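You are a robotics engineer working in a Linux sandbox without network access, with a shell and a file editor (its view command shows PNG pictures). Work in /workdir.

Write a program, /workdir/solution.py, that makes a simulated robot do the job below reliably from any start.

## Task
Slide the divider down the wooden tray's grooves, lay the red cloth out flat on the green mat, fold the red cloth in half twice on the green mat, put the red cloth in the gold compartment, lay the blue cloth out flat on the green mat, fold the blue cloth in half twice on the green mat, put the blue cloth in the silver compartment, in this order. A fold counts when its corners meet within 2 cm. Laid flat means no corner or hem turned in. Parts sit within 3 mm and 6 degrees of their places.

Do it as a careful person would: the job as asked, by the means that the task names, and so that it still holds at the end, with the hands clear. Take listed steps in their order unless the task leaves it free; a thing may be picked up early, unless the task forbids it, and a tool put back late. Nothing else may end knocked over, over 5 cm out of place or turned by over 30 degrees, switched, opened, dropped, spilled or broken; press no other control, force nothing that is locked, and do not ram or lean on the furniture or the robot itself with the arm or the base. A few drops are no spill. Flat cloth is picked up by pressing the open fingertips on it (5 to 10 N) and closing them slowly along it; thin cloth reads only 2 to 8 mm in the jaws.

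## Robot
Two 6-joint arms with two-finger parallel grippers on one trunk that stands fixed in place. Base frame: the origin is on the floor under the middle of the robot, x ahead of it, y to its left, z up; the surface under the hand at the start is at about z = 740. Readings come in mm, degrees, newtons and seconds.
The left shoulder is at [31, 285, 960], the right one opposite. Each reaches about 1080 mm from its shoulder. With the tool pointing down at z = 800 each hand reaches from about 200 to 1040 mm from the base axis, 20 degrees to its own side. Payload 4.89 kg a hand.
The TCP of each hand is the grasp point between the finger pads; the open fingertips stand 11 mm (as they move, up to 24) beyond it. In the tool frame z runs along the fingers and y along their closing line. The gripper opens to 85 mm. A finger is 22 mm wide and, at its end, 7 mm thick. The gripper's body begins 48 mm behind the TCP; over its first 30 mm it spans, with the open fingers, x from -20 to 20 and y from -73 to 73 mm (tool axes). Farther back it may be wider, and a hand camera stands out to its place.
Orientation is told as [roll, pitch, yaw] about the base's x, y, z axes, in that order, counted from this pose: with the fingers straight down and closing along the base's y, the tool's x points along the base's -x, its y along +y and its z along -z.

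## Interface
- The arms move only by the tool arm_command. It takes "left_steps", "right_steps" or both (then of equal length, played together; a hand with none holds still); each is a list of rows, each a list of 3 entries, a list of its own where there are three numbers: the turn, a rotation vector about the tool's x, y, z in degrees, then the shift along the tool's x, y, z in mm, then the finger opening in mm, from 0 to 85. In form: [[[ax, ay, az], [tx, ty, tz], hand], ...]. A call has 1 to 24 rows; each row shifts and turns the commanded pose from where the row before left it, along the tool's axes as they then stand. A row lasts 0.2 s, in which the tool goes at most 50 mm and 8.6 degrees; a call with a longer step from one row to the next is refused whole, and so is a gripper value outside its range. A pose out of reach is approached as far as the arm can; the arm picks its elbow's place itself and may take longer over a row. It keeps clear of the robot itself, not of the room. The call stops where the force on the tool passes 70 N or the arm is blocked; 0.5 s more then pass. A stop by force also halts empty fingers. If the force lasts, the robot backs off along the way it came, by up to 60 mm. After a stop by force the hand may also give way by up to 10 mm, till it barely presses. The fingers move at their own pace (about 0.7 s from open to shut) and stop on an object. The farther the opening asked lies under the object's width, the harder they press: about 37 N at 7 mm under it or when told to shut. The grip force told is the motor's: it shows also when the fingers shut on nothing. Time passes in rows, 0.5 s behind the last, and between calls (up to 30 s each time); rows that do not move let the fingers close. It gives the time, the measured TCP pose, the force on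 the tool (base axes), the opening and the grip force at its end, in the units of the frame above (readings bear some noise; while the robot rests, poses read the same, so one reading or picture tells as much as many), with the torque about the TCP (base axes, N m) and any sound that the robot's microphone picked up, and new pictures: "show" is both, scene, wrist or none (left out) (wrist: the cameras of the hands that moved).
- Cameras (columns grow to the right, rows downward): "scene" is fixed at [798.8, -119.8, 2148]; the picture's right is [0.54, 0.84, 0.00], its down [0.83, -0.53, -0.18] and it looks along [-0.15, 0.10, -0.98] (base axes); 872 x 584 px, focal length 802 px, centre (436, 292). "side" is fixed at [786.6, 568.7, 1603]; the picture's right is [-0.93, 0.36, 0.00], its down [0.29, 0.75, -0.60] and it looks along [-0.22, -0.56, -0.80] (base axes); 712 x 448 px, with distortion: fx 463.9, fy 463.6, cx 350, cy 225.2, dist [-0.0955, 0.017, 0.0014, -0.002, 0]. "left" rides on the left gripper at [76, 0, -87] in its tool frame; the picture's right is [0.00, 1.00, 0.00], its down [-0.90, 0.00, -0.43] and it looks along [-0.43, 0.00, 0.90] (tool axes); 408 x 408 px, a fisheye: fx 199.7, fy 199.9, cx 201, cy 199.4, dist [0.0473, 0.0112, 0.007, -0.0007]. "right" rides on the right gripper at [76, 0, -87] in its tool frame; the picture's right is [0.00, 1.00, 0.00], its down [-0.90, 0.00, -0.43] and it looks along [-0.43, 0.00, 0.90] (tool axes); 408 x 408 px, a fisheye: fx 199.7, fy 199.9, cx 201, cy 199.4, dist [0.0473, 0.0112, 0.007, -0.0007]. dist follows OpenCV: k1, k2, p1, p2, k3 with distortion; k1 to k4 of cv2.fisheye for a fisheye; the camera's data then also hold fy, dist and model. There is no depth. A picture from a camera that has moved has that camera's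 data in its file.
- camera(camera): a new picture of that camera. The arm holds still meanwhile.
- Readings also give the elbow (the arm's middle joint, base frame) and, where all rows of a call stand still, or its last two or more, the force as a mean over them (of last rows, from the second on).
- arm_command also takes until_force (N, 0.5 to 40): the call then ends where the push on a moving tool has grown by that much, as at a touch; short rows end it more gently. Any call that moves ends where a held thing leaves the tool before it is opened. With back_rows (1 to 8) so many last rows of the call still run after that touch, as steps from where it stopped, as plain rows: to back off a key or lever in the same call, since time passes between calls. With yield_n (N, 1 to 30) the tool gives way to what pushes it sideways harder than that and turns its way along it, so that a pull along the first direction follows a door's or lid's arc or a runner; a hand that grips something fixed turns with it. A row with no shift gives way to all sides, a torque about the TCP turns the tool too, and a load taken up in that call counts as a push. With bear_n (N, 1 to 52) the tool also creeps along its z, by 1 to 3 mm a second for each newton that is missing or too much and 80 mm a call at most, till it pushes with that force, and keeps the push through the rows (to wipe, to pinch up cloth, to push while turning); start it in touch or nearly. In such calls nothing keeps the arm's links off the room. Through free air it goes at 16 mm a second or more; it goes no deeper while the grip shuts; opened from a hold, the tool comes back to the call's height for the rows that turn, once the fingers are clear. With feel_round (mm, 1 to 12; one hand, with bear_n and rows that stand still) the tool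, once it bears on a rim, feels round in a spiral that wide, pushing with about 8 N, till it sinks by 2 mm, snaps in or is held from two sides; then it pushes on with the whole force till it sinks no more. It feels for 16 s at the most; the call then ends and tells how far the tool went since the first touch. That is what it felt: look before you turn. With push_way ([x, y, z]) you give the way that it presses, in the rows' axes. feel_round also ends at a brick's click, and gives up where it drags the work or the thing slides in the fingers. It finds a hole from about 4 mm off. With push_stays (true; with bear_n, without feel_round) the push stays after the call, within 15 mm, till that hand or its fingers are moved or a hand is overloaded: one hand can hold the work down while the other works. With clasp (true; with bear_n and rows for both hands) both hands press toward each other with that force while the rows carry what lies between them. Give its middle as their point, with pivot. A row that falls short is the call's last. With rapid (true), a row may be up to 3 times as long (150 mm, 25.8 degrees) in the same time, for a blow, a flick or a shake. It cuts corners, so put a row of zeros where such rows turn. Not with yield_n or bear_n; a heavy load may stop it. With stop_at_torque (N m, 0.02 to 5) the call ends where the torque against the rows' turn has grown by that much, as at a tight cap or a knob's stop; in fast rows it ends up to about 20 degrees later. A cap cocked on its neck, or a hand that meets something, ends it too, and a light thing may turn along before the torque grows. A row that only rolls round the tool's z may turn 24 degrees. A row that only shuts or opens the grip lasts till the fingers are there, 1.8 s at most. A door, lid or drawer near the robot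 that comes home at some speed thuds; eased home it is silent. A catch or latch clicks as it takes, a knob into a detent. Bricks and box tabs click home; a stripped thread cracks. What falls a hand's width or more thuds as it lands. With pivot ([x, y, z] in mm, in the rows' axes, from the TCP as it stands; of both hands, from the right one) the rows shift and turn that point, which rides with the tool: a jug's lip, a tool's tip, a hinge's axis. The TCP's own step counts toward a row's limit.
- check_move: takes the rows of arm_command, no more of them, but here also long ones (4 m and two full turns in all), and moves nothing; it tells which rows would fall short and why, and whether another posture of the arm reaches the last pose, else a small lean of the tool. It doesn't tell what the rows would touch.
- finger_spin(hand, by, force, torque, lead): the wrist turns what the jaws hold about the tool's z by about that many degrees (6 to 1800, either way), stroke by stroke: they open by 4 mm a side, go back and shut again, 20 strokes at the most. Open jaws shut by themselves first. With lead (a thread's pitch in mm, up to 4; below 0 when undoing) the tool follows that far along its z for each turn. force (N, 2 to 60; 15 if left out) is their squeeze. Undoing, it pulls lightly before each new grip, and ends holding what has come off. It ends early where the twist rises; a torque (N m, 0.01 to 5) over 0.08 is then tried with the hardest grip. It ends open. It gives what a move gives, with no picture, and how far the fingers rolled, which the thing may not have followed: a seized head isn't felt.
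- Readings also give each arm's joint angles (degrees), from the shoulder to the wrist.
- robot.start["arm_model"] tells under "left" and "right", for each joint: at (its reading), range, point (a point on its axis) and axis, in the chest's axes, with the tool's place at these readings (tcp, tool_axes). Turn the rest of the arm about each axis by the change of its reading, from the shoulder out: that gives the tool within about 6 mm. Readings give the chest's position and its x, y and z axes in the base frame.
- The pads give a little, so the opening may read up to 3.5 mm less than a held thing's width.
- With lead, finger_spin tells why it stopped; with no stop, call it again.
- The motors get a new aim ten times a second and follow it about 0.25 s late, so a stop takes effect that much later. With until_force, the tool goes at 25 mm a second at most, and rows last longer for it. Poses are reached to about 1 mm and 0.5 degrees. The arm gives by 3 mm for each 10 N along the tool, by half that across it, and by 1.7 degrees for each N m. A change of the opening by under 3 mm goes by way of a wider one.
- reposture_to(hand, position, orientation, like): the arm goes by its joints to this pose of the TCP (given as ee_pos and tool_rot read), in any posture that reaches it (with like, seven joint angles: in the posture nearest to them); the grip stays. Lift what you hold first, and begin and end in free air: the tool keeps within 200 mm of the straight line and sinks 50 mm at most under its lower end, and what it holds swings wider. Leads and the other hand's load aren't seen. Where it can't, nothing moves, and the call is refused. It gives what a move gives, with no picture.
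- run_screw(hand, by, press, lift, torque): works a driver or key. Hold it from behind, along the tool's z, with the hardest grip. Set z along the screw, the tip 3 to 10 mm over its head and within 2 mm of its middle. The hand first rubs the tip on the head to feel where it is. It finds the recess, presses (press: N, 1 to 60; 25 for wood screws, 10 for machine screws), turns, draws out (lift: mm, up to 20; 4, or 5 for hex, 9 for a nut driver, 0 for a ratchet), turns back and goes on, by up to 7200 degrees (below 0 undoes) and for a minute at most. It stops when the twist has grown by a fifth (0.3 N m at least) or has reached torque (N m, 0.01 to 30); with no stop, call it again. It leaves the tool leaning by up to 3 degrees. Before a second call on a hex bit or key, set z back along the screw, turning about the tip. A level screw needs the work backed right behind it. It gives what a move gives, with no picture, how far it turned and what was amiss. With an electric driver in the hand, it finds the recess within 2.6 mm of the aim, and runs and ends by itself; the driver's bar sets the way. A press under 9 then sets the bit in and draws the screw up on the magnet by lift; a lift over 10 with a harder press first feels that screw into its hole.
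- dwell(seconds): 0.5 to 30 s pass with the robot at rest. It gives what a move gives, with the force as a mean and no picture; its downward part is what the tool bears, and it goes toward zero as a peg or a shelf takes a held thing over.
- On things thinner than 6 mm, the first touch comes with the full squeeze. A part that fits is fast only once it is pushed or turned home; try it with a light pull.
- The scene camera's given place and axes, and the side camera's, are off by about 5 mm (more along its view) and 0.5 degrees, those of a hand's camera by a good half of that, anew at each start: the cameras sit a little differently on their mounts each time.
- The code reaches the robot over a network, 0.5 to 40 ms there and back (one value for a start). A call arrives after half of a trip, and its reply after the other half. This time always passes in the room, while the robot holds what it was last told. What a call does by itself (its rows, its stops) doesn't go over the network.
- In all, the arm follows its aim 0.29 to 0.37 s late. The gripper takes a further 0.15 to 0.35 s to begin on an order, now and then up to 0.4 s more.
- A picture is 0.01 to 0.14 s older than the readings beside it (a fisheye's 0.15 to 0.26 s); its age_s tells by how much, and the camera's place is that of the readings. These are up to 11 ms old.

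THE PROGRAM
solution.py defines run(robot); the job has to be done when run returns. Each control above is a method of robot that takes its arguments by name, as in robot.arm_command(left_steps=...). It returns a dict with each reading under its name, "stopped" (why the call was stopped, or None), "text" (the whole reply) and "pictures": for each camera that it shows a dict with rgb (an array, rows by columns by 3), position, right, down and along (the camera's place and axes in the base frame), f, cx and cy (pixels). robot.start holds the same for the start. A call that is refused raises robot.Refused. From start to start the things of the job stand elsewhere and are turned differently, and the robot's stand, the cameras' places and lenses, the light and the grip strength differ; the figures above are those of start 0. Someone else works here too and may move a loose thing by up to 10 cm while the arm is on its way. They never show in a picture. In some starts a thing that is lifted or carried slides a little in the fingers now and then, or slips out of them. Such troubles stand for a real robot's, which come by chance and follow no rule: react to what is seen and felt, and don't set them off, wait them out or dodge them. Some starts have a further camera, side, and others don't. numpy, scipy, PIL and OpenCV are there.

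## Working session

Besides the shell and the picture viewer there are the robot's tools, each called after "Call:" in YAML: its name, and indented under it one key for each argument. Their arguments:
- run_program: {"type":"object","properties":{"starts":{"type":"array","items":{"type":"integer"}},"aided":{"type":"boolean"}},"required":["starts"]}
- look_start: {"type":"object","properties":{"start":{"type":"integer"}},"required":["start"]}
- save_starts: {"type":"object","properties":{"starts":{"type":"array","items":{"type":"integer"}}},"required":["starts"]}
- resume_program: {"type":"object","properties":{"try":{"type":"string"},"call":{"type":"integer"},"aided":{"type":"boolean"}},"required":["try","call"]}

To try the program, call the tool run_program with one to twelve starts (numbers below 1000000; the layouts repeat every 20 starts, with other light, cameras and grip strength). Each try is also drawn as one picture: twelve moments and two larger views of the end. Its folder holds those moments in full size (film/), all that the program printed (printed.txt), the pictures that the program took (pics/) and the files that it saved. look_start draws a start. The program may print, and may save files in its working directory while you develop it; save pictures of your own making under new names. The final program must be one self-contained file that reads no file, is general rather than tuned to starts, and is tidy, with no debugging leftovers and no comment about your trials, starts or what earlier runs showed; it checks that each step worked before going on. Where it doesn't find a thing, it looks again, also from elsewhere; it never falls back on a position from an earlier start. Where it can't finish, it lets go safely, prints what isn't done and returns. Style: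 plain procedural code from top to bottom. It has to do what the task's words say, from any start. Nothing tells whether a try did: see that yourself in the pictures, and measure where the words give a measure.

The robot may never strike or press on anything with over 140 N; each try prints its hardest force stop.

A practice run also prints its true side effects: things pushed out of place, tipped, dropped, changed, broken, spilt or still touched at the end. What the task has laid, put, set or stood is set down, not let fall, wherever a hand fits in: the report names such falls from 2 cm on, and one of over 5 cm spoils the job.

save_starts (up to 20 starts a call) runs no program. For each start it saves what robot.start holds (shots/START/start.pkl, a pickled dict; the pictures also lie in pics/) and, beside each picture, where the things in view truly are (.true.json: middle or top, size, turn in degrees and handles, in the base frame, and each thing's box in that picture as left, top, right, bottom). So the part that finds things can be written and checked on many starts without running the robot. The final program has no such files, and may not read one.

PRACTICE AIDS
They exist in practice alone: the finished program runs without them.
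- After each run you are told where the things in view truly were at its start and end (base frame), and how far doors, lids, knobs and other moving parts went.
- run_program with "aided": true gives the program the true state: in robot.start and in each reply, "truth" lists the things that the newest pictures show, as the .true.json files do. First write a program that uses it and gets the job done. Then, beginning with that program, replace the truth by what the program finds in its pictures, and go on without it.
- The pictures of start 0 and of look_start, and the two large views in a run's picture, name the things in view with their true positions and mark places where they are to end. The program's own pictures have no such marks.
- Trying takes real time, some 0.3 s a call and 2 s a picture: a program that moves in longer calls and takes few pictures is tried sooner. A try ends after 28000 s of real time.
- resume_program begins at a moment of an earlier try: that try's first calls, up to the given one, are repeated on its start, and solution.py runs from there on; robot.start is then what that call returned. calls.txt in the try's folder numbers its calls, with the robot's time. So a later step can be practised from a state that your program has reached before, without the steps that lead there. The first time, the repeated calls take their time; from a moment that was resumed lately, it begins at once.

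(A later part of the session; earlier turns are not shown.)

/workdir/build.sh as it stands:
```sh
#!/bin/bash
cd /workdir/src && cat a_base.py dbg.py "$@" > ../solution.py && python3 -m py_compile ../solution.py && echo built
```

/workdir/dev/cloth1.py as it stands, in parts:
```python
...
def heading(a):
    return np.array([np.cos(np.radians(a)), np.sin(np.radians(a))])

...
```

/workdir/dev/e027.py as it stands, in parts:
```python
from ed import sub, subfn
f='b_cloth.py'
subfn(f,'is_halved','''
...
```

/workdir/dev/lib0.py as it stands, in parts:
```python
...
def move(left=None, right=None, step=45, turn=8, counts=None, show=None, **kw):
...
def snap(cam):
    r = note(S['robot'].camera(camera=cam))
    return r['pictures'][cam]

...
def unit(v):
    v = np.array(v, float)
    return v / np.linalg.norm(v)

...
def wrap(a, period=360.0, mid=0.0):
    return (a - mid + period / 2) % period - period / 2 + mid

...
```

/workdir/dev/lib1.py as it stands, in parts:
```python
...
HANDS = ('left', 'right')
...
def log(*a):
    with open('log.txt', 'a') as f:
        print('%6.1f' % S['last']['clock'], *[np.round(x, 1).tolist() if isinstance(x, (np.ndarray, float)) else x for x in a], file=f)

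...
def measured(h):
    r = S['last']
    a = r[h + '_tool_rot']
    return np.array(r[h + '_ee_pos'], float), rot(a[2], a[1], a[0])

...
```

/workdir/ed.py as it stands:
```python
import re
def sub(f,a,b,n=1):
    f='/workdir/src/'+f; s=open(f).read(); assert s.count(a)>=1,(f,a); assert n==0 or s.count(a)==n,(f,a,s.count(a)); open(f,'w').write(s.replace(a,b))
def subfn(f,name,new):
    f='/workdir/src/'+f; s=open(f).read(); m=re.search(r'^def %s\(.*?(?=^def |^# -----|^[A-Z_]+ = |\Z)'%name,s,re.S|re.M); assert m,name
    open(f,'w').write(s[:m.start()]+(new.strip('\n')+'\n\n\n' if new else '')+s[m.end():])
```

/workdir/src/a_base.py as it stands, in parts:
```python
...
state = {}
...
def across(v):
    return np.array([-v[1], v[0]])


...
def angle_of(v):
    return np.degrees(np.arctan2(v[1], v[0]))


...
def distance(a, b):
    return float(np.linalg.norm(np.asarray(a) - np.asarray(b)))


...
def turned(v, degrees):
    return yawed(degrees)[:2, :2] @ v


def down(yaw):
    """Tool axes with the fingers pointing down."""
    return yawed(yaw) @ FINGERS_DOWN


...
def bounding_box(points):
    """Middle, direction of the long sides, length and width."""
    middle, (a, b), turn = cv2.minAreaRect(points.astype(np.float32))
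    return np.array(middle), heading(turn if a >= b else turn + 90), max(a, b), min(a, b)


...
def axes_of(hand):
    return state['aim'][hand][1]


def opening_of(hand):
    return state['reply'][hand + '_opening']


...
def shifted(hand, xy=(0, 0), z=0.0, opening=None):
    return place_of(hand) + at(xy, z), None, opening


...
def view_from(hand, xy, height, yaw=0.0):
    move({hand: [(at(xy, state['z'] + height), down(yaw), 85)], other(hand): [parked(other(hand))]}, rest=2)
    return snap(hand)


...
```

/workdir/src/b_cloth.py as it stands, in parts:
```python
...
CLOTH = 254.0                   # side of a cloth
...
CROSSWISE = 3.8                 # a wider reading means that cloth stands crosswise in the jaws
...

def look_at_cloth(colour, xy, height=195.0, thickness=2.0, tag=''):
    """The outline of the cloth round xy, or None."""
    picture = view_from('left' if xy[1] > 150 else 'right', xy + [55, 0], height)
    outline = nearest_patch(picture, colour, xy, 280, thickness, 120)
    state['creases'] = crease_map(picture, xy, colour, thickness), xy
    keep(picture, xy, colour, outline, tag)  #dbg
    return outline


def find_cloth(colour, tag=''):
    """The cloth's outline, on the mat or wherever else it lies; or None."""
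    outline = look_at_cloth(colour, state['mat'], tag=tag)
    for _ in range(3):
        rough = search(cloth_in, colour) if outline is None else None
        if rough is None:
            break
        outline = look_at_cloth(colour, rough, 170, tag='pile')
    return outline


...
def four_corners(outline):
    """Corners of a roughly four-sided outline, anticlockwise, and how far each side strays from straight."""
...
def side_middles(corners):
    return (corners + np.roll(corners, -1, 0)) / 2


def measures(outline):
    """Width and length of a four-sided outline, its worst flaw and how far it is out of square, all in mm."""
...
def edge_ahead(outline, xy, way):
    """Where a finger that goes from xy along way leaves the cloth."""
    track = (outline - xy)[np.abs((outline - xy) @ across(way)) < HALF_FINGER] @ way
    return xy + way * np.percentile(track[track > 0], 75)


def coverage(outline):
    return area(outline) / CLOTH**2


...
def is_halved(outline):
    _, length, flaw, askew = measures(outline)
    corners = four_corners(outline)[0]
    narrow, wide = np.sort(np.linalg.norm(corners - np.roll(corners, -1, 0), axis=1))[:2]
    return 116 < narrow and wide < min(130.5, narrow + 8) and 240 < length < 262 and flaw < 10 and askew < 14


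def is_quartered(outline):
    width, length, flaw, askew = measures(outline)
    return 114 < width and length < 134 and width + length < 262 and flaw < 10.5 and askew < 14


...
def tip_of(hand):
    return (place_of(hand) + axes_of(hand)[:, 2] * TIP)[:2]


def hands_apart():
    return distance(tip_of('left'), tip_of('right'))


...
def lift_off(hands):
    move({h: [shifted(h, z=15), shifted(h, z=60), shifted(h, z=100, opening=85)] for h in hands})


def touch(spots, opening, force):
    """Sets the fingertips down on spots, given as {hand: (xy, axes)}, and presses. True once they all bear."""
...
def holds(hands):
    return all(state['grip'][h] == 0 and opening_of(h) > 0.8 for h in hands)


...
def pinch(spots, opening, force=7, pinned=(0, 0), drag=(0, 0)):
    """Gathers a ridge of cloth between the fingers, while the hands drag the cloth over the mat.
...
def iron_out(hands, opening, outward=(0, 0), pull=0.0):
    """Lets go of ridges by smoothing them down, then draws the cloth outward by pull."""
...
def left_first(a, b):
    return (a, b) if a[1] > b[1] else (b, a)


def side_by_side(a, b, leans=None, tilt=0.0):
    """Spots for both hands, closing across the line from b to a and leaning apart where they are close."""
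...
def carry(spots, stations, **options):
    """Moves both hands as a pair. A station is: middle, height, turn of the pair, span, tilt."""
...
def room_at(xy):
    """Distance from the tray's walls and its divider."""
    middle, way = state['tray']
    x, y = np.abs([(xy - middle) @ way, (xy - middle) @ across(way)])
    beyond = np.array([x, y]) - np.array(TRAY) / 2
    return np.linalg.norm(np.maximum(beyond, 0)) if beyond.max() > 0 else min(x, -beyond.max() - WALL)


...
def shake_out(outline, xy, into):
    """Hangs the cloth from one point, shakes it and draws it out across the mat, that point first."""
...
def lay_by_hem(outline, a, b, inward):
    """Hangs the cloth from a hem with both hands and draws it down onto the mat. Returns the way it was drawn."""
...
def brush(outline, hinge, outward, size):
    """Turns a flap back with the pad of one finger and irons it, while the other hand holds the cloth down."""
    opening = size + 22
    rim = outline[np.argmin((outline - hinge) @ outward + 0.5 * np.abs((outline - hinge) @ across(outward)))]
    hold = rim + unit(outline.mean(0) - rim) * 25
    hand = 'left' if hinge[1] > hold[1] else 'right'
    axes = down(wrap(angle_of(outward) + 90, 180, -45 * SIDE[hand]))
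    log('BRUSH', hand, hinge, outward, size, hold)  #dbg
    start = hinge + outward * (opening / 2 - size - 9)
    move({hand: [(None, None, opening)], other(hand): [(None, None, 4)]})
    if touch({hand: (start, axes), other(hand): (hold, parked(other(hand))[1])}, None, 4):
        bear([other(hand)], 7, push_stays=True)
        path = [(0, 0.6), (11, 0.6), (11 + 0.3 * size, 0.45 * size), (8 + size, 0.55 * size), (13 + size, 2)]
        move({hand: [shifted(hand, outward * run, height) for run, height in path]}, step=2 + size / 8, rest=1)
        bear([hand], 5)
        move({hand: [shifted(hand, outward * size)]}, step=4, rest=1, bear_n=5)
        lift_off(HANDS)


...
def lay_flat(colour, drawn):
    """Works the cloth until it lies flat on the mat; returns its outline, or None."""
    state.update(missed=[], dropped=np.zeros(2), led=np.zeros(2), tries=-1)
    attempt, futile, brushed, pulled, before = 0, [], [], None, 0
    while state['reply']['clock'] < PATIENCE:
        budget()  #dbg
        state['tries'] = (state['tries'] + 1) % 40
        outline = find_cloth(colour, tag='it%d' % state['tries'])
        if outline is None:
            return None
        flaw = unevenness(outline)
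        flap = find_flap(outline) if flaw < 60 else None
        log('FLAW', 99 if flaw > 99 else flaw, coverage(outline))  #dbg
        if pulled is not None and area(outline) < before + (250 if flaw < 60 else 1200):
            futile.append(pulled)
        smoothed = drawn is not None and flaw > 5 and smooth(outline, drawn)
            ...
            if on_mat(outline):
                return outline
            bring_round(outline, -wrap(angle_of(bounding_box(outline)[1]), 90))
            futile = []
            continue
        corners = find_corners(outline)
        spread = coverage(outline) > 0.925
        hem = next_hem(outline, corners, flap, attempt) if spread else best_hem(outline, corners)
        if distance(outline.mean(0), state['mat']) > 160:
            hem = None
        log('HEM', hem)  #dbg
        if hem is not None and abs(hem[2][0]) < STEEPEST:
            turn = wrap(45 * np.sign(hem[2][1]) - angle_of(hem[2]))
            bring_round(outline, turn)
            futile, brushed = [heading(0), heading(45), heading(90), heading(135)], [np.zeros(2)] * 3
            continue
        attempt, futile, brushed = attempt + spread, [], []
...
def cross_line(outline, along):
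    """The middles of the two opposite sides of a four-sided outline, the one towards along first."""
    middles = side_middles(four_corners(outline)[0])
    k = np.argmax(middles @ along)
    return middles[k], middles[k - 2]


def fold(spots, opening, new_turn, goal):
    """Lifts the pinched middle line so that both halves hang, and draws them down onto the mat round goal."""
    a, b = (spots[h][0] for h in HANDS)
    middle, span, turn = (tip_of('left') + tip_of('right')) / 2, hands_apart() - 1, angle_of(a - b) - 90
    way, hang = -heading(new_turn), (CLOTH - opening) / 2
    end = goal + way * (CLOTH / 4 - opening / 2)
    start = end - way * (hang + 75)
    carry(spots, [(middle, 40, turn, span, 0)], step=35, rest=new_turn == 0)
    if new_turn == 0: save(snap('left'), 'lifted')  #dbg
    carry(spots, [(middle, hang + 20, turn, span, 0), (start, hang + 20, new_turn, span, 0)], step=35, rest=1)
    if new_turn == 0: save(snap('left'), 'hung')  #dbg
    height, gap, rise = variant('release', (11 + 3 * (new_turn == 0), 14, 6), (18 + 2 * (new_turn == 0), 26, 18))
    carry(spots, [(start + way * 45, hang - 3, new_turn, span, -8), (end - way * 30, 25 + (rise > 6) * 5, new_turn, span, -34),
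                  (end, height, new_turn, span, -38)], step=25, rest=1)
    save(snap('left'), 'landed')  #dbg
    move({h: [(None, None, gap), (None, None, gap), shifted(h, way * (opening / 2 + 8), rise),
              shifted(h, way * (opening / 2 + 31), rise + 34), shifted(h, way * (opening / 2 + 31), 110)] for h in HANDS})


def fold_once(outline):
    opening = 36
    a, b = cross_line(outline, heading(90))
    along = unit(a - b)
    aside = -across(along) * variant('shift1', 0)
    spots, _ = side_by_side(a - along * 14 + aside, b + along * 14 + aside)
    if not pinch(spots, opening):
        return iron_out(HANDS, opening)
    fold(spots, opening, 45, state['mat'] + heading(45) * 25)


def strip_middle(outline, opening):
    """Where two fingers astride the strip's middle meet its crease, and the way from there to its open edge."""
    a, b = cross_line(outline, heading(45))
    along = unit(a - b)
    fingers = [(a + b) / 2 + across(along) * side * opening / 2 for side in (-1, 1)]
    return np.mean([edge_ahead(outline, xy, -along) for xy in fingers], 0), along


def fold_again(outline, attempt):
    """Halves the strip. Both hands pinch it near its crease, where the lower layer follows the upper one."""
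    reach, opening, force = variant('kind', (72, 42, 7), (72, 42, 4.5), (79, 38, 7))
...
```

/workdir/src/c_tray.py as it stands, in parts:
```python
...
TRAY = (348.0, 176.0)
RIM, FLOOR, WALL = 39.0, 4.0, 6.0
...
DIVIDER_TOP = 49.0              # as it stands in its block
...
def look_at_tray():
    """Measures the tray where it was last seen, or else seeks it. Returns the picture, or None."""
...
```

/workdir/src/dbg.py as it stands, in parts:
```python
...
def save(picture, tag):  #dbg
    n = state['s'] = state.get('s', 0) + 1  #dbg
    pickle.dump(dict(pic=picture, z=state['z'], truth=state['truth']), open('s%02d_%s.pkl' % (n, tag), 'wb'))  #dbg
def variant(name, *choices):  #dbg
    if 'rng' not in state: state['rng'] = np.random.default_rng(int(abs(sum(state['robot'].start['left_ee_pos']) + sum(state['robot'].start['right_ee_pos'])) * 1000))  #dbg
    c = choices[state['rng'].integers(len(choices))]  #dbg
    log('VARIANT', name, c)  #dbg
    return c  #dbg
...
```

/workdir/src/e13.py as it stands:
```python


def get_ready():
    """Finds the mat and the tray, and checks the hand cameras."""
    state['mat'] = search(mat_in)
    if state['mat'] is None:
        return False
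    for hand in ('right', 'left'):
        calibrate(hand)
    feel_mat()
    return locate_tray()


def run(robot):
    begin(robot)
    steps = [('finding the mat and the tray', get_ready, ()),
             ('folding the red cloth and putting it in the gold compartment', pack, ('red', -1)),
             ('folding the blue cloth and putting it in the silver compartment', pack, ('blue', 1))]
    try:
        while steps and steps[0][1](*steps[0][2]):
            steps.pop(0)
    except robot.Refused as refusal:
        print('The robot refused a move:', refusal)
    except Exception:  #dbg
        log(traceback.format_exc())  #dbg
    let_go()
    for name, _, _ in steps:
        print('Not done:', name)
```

```bash
cd /workdir; cat > dev/e028.py <<'EOF'
import sys; sys.path.insert(0,'/workdir')
from ed import sub, subfn
F='b_cloth.py'
sub(F,'''def look_at_cloth(colour, xy, height=195.0, thickness=2.0, tag=''):
    """The outline of the cloth round xy, or None."""
    picture = view_from('left' if xy[1] > 150 else 'right', xy + [55, 0], height)''','''def wrinkling(outline):
    """How much the last look showed the worst crease inside a packet to stand out."""
    creases, middle = state['creases']
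    x, y = np.clip(bounding_box(outline)[0] - middle + 280, 45, 515).astype(int)
    inside = creases[x - 45:x + 46, y - 45:y + 46]
    return inside.max() - np.percentile(inside, 10)


def viewer(xy):
    return 'left' if xy[1] > 150 else 'right'


def look_at_cloth(colour, xy, height=195.0, thickness=2.0, tag=''):
    """The outline of the cloth round xy, or None."""
    picture = view_from(viewer(xy), xy + [55, 0], height)''')
sub(F,'240 < length < 262 and flaw < 10','236 < length < 262 and flaw < 10')
subfn(F,'is_quartered','''
def outermost(outline, degrees):
    """A packet's outermost point in a direction counted from that of its free end."""
    return outline[np.argmax(outline @ heading(wrap(angle_of(bounding_box(outline)[1]), 90) + degrees))]


def corner_gap(outline):
    """How far the cloth's own corners lie apart in a packet."""
    return distance(outermost(outline, 15), outermost(outline, 75)) - 3


def is_quartered(outline):
    width, length, flaw, askew = measures(outline)
    log('QUARTER', corner_gap(outline), wrinkling(outline))  #dbg
    return (114 < width and length < 134 and width + length < 262 and flaw < 10.5 and askew < 14
            and corner_gap(outline) < 18 and wrinkling(outline) < 4.9)
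''')
sub(F,"move({hand: [shifted(hand, outward * size)]}, step=4, rest=1, bear_n=5)","move({hand: [shifted(hand, outward * min(size, 7))]}, step=3, rest=1, bear_n=5)")
sub(F,"if distance(outline.mean(0), state['mat']) > 160:","if distance(outline.mean(0), state['mat']) > 160 or bounding_box(outline)[2] < 175:")
s=open('/workdir/src/'+F).read()
s=s[:s.index('def fold(spots')]+'''def fold(spots, opening, new_turn, goal):
    """Lifts the pinched middle line so that both halves hang, and draws them down onto the mat round goal."""
    a, b = (spots[h][0] for h in HANDS)
    middle, span, turn = (tip_of('left') + tip_of('right')) / 2, hands_apart() - 1, angle_of(a - b) - 90
    way, hang = -heading(new_turn), (CLOTH - opening) / 2
    end = goal + way * (CLOTH / 4 - opening / 2)
    start = end - way * (hang + 75)
    carry(spots, [(middle, 40, turn, span, 0), (middle, hang + 20, turn, span, 0), (start, hang + 20, new_turn, span, 0)],
          step=35, rest=1)
    carry(spots, [(start + way * 45, hang - 3, new_turn, span, -8), (end - way * 30, 30, new_turn, span, -34),
                  (end, 18, new_turn, span, -38)], step=25, rest=1)


def release_fold(turn):
    """Lets the crease slide off the lower fingers."""
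    way = -heading(turn)
    move({h: [(None, None, 26), (None, None, 26), shifted(h, way * 27, 18), shifted(h, way * 50, 52),
              shifted(h, way * 50, 110)] for h in HANDS})


def fold_once(outline):
    opening = 36
    a, b = cross_line(outline, heading(90))
    along = unit(a - b)
    spots, _ = side_by_side(a - along * 14, b + along * 14)
    if not pinch(spots, opening):
        return iron_out(HANDS, opening)
    fold(spots, opening, 45, state['mat'] + heading(45) * 35)
    release_fold(45)


def strip_middle(outline, opening):
    """Where two fingers astride the strip's middle meet its crease, and the way from there to its open edge."""
    a, b = cross_line(outline, heading(45))
    along = unit(a - b)
    fingers = [(a + b) / 2 + across(along) * side * opening / 2 for side in (-1, 1)]
    return np.mean([edge_ahead(outline, xy, -along) for xy in fingers], 0), along


def fold_again(outline, attempt):
    """Halves the strip and keeps hold of it. Returns the grip, or None if a layer has been missed.
    The strip is dragged during the pinch, so that the mat can't hold its lower layer back."""
    reach, drag = variant('kind', (82, 40), (95, 50))
    reach, opening = reach - 5 * attempt, (38, 34, 42)[attempt]
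    crease, along = strip_middle(outline, opening)
    lean = (135 - (reach - 14)) / 4 + 1.5
    spots, _ = side_by_side(crease + along * reach + across(along) * variant('bias', 0, 2.5), crease + along * 14, (lean, lean))
    if not pinch(spots, opening, drag=-along * drag) or not 1.95 < opening_of('left') < CROSSWISE:
        return iron_out(HANDS, opening)
    aside = 0.8 * (CLOTH / 2 - reach - 14) / 2
    fold(spots, opening, 0, state['mat'] - heading(90) * aside)
    save(snap('scene'), 'landscene')  #dbg
    save(snap('right'), 'landright')  #dbg
    return spots, opening / 2, aside


def fold_twice(colour, outline):
    """Returns the grip on the packet, which lies on the mat; or None where a fold has gone wrong."""
    fold_once(outline)
    for attempt in range(3):
        outline = look_at_cloth(colour, state['mat'], 195, 3, tag='after' if attempt else 'once')
        if outline is None or not is_halved(outline):
            break
        grip = fold_again(outline, attempt)
        if grip:
            return grip
    return None


def square_up(outline):
    """Turns a packet's upper half back onto the lower one, with the fingertips near the end of its crease."""
    gap, way = corner_gap(outline), heading(wrap(angle_of(bounding_box(outline)[1]), 90))
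    xy = outermost(outline, -70) - way * 18 + across(way) * (0.7 * gap + 14)
    hand = viewer(outline.mean(0))
    force = variant('nudge', 3, 6)
    log('NUDGE', gap, xy)  #dbg
    if touch({hand: (xy, down(angle_of(way)))}, 4, force):
        move({hand: [shifted(hand, turned(way, -72) * 0.62 * gap)]}, step=3, rest=1, bear_n=force)
        lift_off([hand])


def neat_packet(colour, xy, height, tag=''):
    """Looks at a packet and squares it up. Returns its outline if its corners meet, else None."""
    before = 70
    while (outline := look_at_cloth(colour, xy, 140, height + 8, tag=tag)) is not None:
        gap = corner_gap(outline)
        if not 14 < gap < before - 4 or measures(outline)[1] > 142:
            return outline if is_quartered(outline) and distance(bounding_box(outline)[0], xy) < 25 + 30 * (height == 0) else None
        square_up(outline)
        before, tag = gap, 'nudged'
    return None


def compartment(side):
    """Middle of the gold (-1) or silver (1) compartment."""
    middle, way = state['tray']
    return middle + side * way * (TRAY[0] / 4 - 2)


def take_packet(colour):
    """Checks the packet on the mat and takes it by its crease. Returns the grip, or None."""
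    for opening in (34, 42, 29):
        outline = neat_packet(colour, state['mat'], 0, tag='again')
        if outline is None:
            break
        near, far = cross_line(outline, heading(180))
        outward = unit(near - far)
        a, b = cross_line(outline, heading(90))
        a, b = (edge_ahead(outline, xy, outward) - outward * (opening / 2 - 3)
                for xy in (a + unit(b - a) * 17, b + unit(a - b) * 15))
        spots, _ = side_by_side(a, b, (6, 16), -3)
        if pinch(spots, opening, force=8, pinned=-outward) and 2.25 < opening_of('left') < CROSSWISE:
            return spots, opening - 3, 0.0
        iron_out(HANDS, opening, outward)
    return None


def stow(side, spots, flap, aside):
    """Lifts the packet, a flap of which is in the jaws, and draws it over the rim into a compartment."""
    middle, span = (tip_of('left') + tip_of('right')) / 2, hands_apart()
    turn, hang = angle_of(tip_of('left') - tip_of('right')) - 90, CLOTH / 2 - flap
    inward, top = heading(turn), hang + DIVIDER_TOP + 20
    tilt = -np.degrees(np.arcsin(axes_of('left')[:2, 2] @ inward))
    log('STOW', flap, tilt)  #dbg
    carry(spots, [(middle + inward * 15, 40, turn, span, 0.7 * tilt), (middle + inward * 55, hang + 20, turn, span, 0.3 * tilt),
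                  (middle + inward * 55, top, turn, span, 0.3 * tilt)], step=30, rest=1)
    goal, turn = state['mat'], 0
    if holds(HANDS):
        turn = wrap(angle_of(state['tray'][1]), 90)
        goal = compartment(side) - heading(turn + 90) * aside
    way = -heading(turn)
    stations = [(-100, hang + DIVIDER_TOP + 4, -28), (-70, hang + RIM - 22, -24), (-5, 55 + (31 - flap) / 2, -14),
                (60 - 0.75 * flap, FLOOR + 14, -7)]
    carry(spots, [(goal - way * 30, top, turn, span, -24)], step=30, rest=1)
    carry(spots, [(goal + way * stations[0][0], stations[0][1], turn, span, stations[0][2])], step=16, rest=2)
    state['aim'] = {h: measured(h) for h in HANDS}
    carry(spots, [(goal + way * run, height, turn, span, tilt) for run, height, tilt in stations[1:]], step=16, rest=2)
    save(snap('left'), 'lowered')  #dbg
    wide = min(flap, 31) - 6
    move({h: [shifted(h, way * stage / 2, opening=stage) for stage in np.linspace(7, wide, 3)]
          + [(None, None, None)] * 3
          + [shifted(h, way * (wide / 2 + 2), 10), shifted(h, way * (wide / 2 + 10), 32), shifted(h, way * (wide / 2 + 10), 100)]
          for h in HANDS})


def unfold(outline):
    """Takes a badly folded cloth by the free edge or the free corner of its top layer and spreads it."""
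    corners = four_corners(outline)[0]
    if coverage(outline) > 0.8:
        return None
    if coverage(outline) > 0.44:
        k = np.argmax(side_middles(corners) @ heading(45))
        a, b = corners[k], corners[(k + 1) % 4]
        inward = across(unit(b - a))
        a, b = (xy + inward * np.clip(2 * distance(xy, behind) - 244, 4, 30)
                for xy, behind in ((a, corners[k - 1]), (b, corners[k - 2])))
        return lay_by_hem(outline, *left_first(a, b), inward)
    diagonal = [outermost(outline, 45) - heading(45) * inset for inset in range(42, 90, 3)]
    return shake_out(outline, max(diagonal, key=lambda xy: min(room_at(xy), 48)), -heading(45))


def pack(colour, side):
    """Lays a cloth flat, folds it twice and puts it away; starts afresh whenever a step has gone wrong.
    Once a neat packet has been spoilt by taking it up again, the hands keep hold of the next one."""
    drawn, keep_hold = None, False
    while (outline := lay_flat(colour, drawn)) is not None and look_at_tray():
        keep_hold = variant('hold', True, True, False)  #dbg
        grip = fold_twice(colour, outline)
        if grip and not (keep_hold and holds(HANDS)):
            release_fold(0)
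            grip = take_packet(colour)
        if grip:
            stow(side, *grip)
            keep_hold = True
            if neat_packet(colour, compartment(side), FLOOR, tag='stowed') is not None:
                return True
        outline = find_cloth(colour, compartment(side) if grip else state['mat'], tag='spoilt')
        drawn = None if outline is None else unfold(outline)
    return False

'''
open('/workdir/src/'+F,'w').write(s)
sub(F,'''def find_cloth(colour, tag=''):
    """The cloth's outline, on the mat or wherever else it lies; or None."""
    outline = look_at_cloth(colour, state['mat'], tag=tag)''','''def find_cloth(colour, xy, tag=''):
    """The cloth's outline, round xy or wherever else it lies; or None."""
    outline = look_at_cloth(colour, xy, tag=tag)''')
sub(F,"find_cloth(colour, tag='it%d'","find_cloth(colour, state['mat'], tag='it%d'")
EOF
python3 dev/e028.py; sed -i 's/^BUDGET = .*/BUDGET = 600  #dbg/' src/dbg.py; ./build.sh c_tray.py b_cloth.py e13.py; cat mock.py; grep -E "LOOK" runs/027_start33/log.txt | head -12
```

```text
built
"""Kinematic stand-in: catches coding errors only. usage: mock.py start pkl..."""
import sys,os,pickle,json,glob,numpy as np,inspect,importlib.util,shutil
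from scipy.spatial.transform import Rotation as Rot
F=np.diag([-1.,1,-1])
from reach import margin
class Refused(Exception): pass
class Robot:
    Refused=Refused
    def __init__(s,k,files):
        s.start=pickle.load(open(f'/workdir/shots/{k}/start.pkl','rb')); s.files=files; s.t=0
        j=json.load(open(glob.glob(f'/workdir/shots/{k}/pics/*scene.true.json')[0]))
        s.start['truth']=j if isinstance(j,list) else j.get('things',j)
        s.p={h:np.array(s.start[h+'_ee_pos']) for h in('left','right')}; s.R={h:F.copy() for h in s.p}; s.g={h:85. for h in s.p}; s.last=s.start['pictures']['left']
    def reply(s):
        r=dict(clock=s.t,stopped=None,text='',pictures={})
        for h in s.p:
            r.update({h+'_ee_pos':s.p[h].tolist(),h+'_tool_rot':Rot.from_matrix(s.R[h]@F).as_euler('xyz',degrees=True).tolist(),h+'_opening':max(s.g[h],1.8),h+'_gripper_force':40.,h+'_wrist_force':[0,0,7],h+'_moment':[0,0,0]})
        return r
    def arm_command(s,left_steps=None,right_steps=None,**kw):
        assert not(left_steps and right_steps) or len(left_steps)==len(right_steps)
        for h,rows in(('left',left_steps),('right',right_steps)):
            assert rows is None or 0<len(rows)<=24
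            for w,t,g in rows or []:
                k=3 if kw.get('rapid') else 1
                assert np.linalg.norm(w)<=8.6*k and np.linalg.norm(t)<=50*k and 0<=g<=85,(w,t,g)
                json.dumps([w,t,g,kw])
                s.p[h]=s.p[h]+s.R[h]@t; s.R[h]=s.R[h]@Rot.from_rotvec(np.radians(w)).as_matrix(); s.g[h]=g
                if margin(h,s.p[h],s.R[h])<12: print('REACH',h,s.p[h].round(),round(margin(h,s.p[h],s.R[h])),inspect.stack()[2].function,inspect.stack()[3].function)
                if s.p[h][2]<755 and 'until_force' not in kw: print('LOW',h,s.p[h])
        s.t+=.2*len(left_steps or right_steps)+.5
        names=[f.function for f in inspect.stack()[:4]]
        r=s.reply()
        if 'feel_mat' in names and 'until_force' in kw: s.p['left'][2]=763.5; r=s.reply(); r['stopped']='force'
        if kw.get('until_force')==12: s.p['left'][2]+=6; r=s.reply(); r['stopped']='force'
        return r
    def check_move(s,**kw): return dict(text='all rows can be reached',stopped=None)
    def dwell(s,seconds): return s.reply()
    def camera(s,camera):
        s.start["x"]=0
        names=[f.function for f in inspect.stack()[:6]]
        if camera in('scene','side'): return dict(pictures={camera:s.start['pictures'][camera]},text='',stopped=None)
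        if any(n.startswith('look_at_cloth') for n in names) and s.files: s.last=pickle.load(open(s.files.pop(0),'rb'))['pic']
        else:
            for n,f in (('search','s01_search_mat_in'),('look_at_tray','s03_tray'),('pick_divider','s07_divider'),('insert_divider','s08_hover'),('divider_seated','s09_final')):
                if n in names: s.last=pickle.load(open(f'/workdir/runs/011_start0/{f}.pkl','rb'))['pic']; break
        return dict(pictures={camera:dict(s.last)},text='',stopped=None)
files=[os.path.abspath(f) for f in sys.argv[2:]]
shutil.rmtree('/tmp/mock',ignore_errors=True); os.makedirs('/tmp/mock'); os.chdir('/tmp/mock')
spec=importlib.util.spec_from_file_location('sol','/workdir/solution.py'); m=importlib.util.module_from_spec(spec); spec.loader.exec_module(m)
pk=m.pack; m.pack=lambda c,sd: pk(os.environ.get('COLOUR',c),int(os.environ.get('SIDE',sd)))
m.mount_error=lambda p:np.zeros(3)
m.run(Robot(int(sys.argv[1]),files))
if os.path.exists('log.txt'): print(''.join(l[:170].rstrip()+'\n' for l in open('log.txt') if ' move ' not in l))
  70.7 LOOK 1 it0 top 800.0
  77.8 LOOK 2 pile area 12762.4 box [140.2, 137.2] mid [542.0, -291.7] top 800.0
 112.1 LOOK 3 it1 area 27490.9 box [276.6, 136.9] mid [637.6, 56.4] top 764.0
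 143.6 LOOK 4 it2 area 41037.4 box [271.0, 171.0] mid [705.0, 15.6] top 763.0
 174.6 LOOK 5 it3 area 61426.0 box [258.1, 248.5] mid [561.0, 15.0] top 752.0
 189.7 LOOK 6 it4 area 63062.5 box [258.1, 253.1] mid [631.9, 11.6] top 750.0
 214.2 LOOK 7 once area 32241.1 box [264.4, 131.4] mid [635.5, 32.1] top 764.0
 238.6 LOOK 8 after area 17350.6 box [142.9, 135.0] mid [618.0, 30.5] top 761.0
 240.6 LOOK 9 again area 16718.6 box [139.0, 134.0] mid [617.4, 31.1] top 761.0
 272.3 LOOK 10 stowed area 15738.5 box [138.1, 124.9] mid [539.4, 331.4] top 778.0
 275.8 LOOK 11 it0 top 794.0
 283.0 LOOK 12 pile area 15809.0 box [154.6, 135.8] mid [717.5, -293.1] top 794.0
```

```bash
cd /workdir; sed -i 's/max(s.g\[h\],1.8)/max(s.g[h],2.4)/' mock.py; python3 - <<'EOF'
from ed import sub
F='b_cloth.py'
sub(F,"""    middle, span = (tip_of('left') + tip_of('right')) / 2, hands_apart()
""","""    middle, span = (tip_of('left') + tip_of('right')) / 2, hands_apart() - 0.5
""")
sub(F,"""    carry(spots, [(goal - way * 30, top, turn, span, -24)], step=30, rest=1)
""","""    carry(spots, [(goal - way * 30, top, turn, span, -24)], step=30, rest=2)
    save(snap('left'), 'overtray')  #dbg
""")
EOF
./build.sh c_tray.py b_cloth.py e13.py; R=runs/027_start33; for k in 0 1 2; do echo == $k; python3 mock.py $k $R/v06.pkl $R/v07.pkl $R/v09.pkl runs/027_start27/v11.pkl runs/027_start27/v12.pkl runs/027_start27/v12.pkl runs/027_start27/v12.pkl $R/v06.pkl | grep -v -E ' move |MEASURES|MOMENT|UNEVEN|DENT|SEARCH|MOUNT' | head -32; done
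```

```text
built
== 0
Not done: folding the red cloth and putting it in the gold compartment
Not done: folding the blue cloth and putting it in the silver compartment
  13.1 MAT Z 740.6
  16.1 TRAY SCORE 0.9959999918937683
  19.2 TRAY [613.4, 330.5] 0.105 [346.3, 175.1]
  19.2 LABELS [5.2, 4.2]
  22.1 LOOK 1 it0 area 63017.1 box [258.1, 253.0] mid [631.9, 11.6] top 800.0
  22.1 FLAW 4.5 0.977
  25.0 TRAY [613.4, 330.5] 0.099 [346.3, 175.1]
  25.0 VARIANT hold True
  31.8 PINCH [2.4, 2.4] [40, 40]
  43.8 LOOK 2 once area 32203.7 box [264.2, 131.5] mid [636.1, 33.8] top 800.0
  43.8 VARIANT kind [95, 50]
  43.8 VARIANT bias 2.5
  51.4 PINCH [2.4, 2.4] [40, 40]
  57.2 STOW 19.0 -36.5
  74.4 LOOK 3 stowed top 800.0
  75.7 LOOK 4 spoilt top 800.0
  81.1 LOOK 5 pile top 800.0
  86.9 LOOK 6 pile top 800.0
  92.7 LOOK 7 pile top 800.0
  95.0 LOOK 8 it0 area 63017.1 box [258.1, 253.0] mid [631.9, 11.6] top 800.0
  95.0 FLAW 4.5 0.977
  97.9 TRAY [613.4, 330.5] 0.098 [346.3, 175.1]
  97.9 VARIANT hold False
 104.7 PINCH [2.4, 2.4] [40, 40]
 116.7 LOOK 9 once top 800.0
 117.8 LOOK 10 spoilt top 800.0
 123.6 LOOK 11 pile area 11914.2 box [143.3, 124.8] mid [544.1, -296.7] top 800.0
 123.6 SHAKE [553.1, -245.4] 1.0
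 130.5 PINCH [2.4] [40]
 146.1 LOOK 12 it0 top 800.0
== 1
Not done: folding the red cloth and putting it in the gold compartment
Not done: folding the blue cloth and putting it in the silver compartment
  13.1 MAT Z 740.6
  16.1 TRAY SCORE 0.9959999918937683
  19.2 TRAY [613.4, 330.5] 0.105 [346.3, 175.1]
  19.2 LABELS [5.2, 4.2]
  22.1 LOOK 1 it0 area 63017.1 box [258.1, 253.0] mid [631.9, 11.6] top 800.0
  22.1 FLAW 4.5 0.977
  25.0 TRAY [613.4, 330.5] 0.099 [346.3, 175.1]
  25.0 VARIANT hold False
  31.8 PINCH [2.4, 2.4] [40, 40]
  43.8 LOOK 2 once area 32203.7 box [264.2, 131.5] mid [636.1, 33.8] top 800.0
  43.8 VARIANT kind [95, 50]
  43.8 VARIANT bias 2.5
  51.4 PINCH [2.4, 2.4] [40, 40]
  62.4 LOOK 3 again area 16702.0 box [139.9, 134.0] mid [617.5, 31.0] top 800.0
  62.4 VARIANT nudge 3
  62.4 NUDGE 27.9 [652.7, -5.3]
  69.6 LOOK 4 nudged area 16416.3 box [134.0, 130.0] mid [619.5, 26.0] top 800.0
  69.6 QUARTER -0.21 0.8550000190734863
  76.8 PINCH [2.4, 2.4] [40, 40]
  76.8 STOW 31 -3.0
  93.8 LOOK 5 stowed area 15921.5 box [142.6, 126.2] mid [535.1, 340.9] top 800.0
  93.8 VARIANT nudge 6
  93.8 NUDGE 26.5 [551.7, 303.7]
 101.2 LOOK 6 nudged area 15921.5 box [142.6, 126.2] mid [535.1, 340.9] top 800.0
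 101.2 QUARTER 26.5 3.700000047683716
 102.5 LOOK 7 spoilt area 17463.4 box [149.0, 132.4] mid [536.4, 340.9] top 800.0
 102.5 SHAKE [530.5, 362.8] 0
 109.4 PINCH [2.4] [40]
 126.4 LOOK 8 it0 area 63017.1 box [258.1, 253.0] mid [631.9, 11.6] top 800.0
 126.4 FLAW 4.5 0.977
== 2
Not done: folding the red cloth and putting it in the gold compartment
Not done: folding the blue cloth and putting it in the silver compartment
  13.1 MAT Z 740.6
  16.1 TRAY SCORE 0.9959999918937683
  19.2 TRAY [613.4, 330.5] 0.105 [346.3, 175.1]
  19.2 LABELS [5.2, 4.2]
  22.1 LOOK 1 it0 area 63017.1 box [258.1, 253.0] mid [631.9, 11.6] top 800.0
  22.1 FLAW 4.5 0.977
  25.0 TRAY [613.4, 330.5] 0.099 [346.3, 175.1]
  25.0 VARIANT hold False
  31.8 PINCH [2.4, 2.4] [40, 40]
  43.8 LOOK 2 once area 32203.7 box [264.2, 131.5] mid [636.1, 33.8] top 800.0
  43.8 VARIANT kind [95, 50]
  43.8 VARIANT bias 2.5
  51.4 PINCH [2.4, 2.4] [40, 40]
  62.4 LOOK 3 again area 16702.0 box [139.9, 134.0] mid [617.5, 31.0] top 800.0
  62.4 VARIANT nudge 6
  62.4 NUDGE 27.9 [652.7, -5.3]
  69.6 LOOK 4 nudged area 16416.3 box [134.0, 130.0] mid [619.5, 26.0] top 800.0
  69.6 QUARTER -0.21 0.8550000190734863
  76.8 PINCH [2.4, 2.4] [40, 40]
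  76.8 STOW 31 -3.0
  93.8 LOOK 5 stowed area 15921.5 box [142.6, 126.2] mid [535.1, 340.9] top 800.0
  93.8 VARIANT nudge 6
  93.8 NUDGE 26.5 [551.7, 303.7]
 101.2 LOOK 6 nudged area 15921.5 box [142.6, 126.2] mid [535.1, 340.9] top 800.0
 101.2 QUARTER 26.5 3.700000047683716
 102.5 LOOK 7 spoilt area 17463.4 box [149.0, 132.4] mid [536.4, 340.9] top 800.0
 102.5 SHAKE [530.5, 362.8] 0
 109.4 PINCH [2.4] [40]
 126.4 LOOK 8 it0 area 63017.1 box [258.1, 253.0] mid [631.9, 11.6] top 800.0
 126.4 FLAW 4.5 0.977
```

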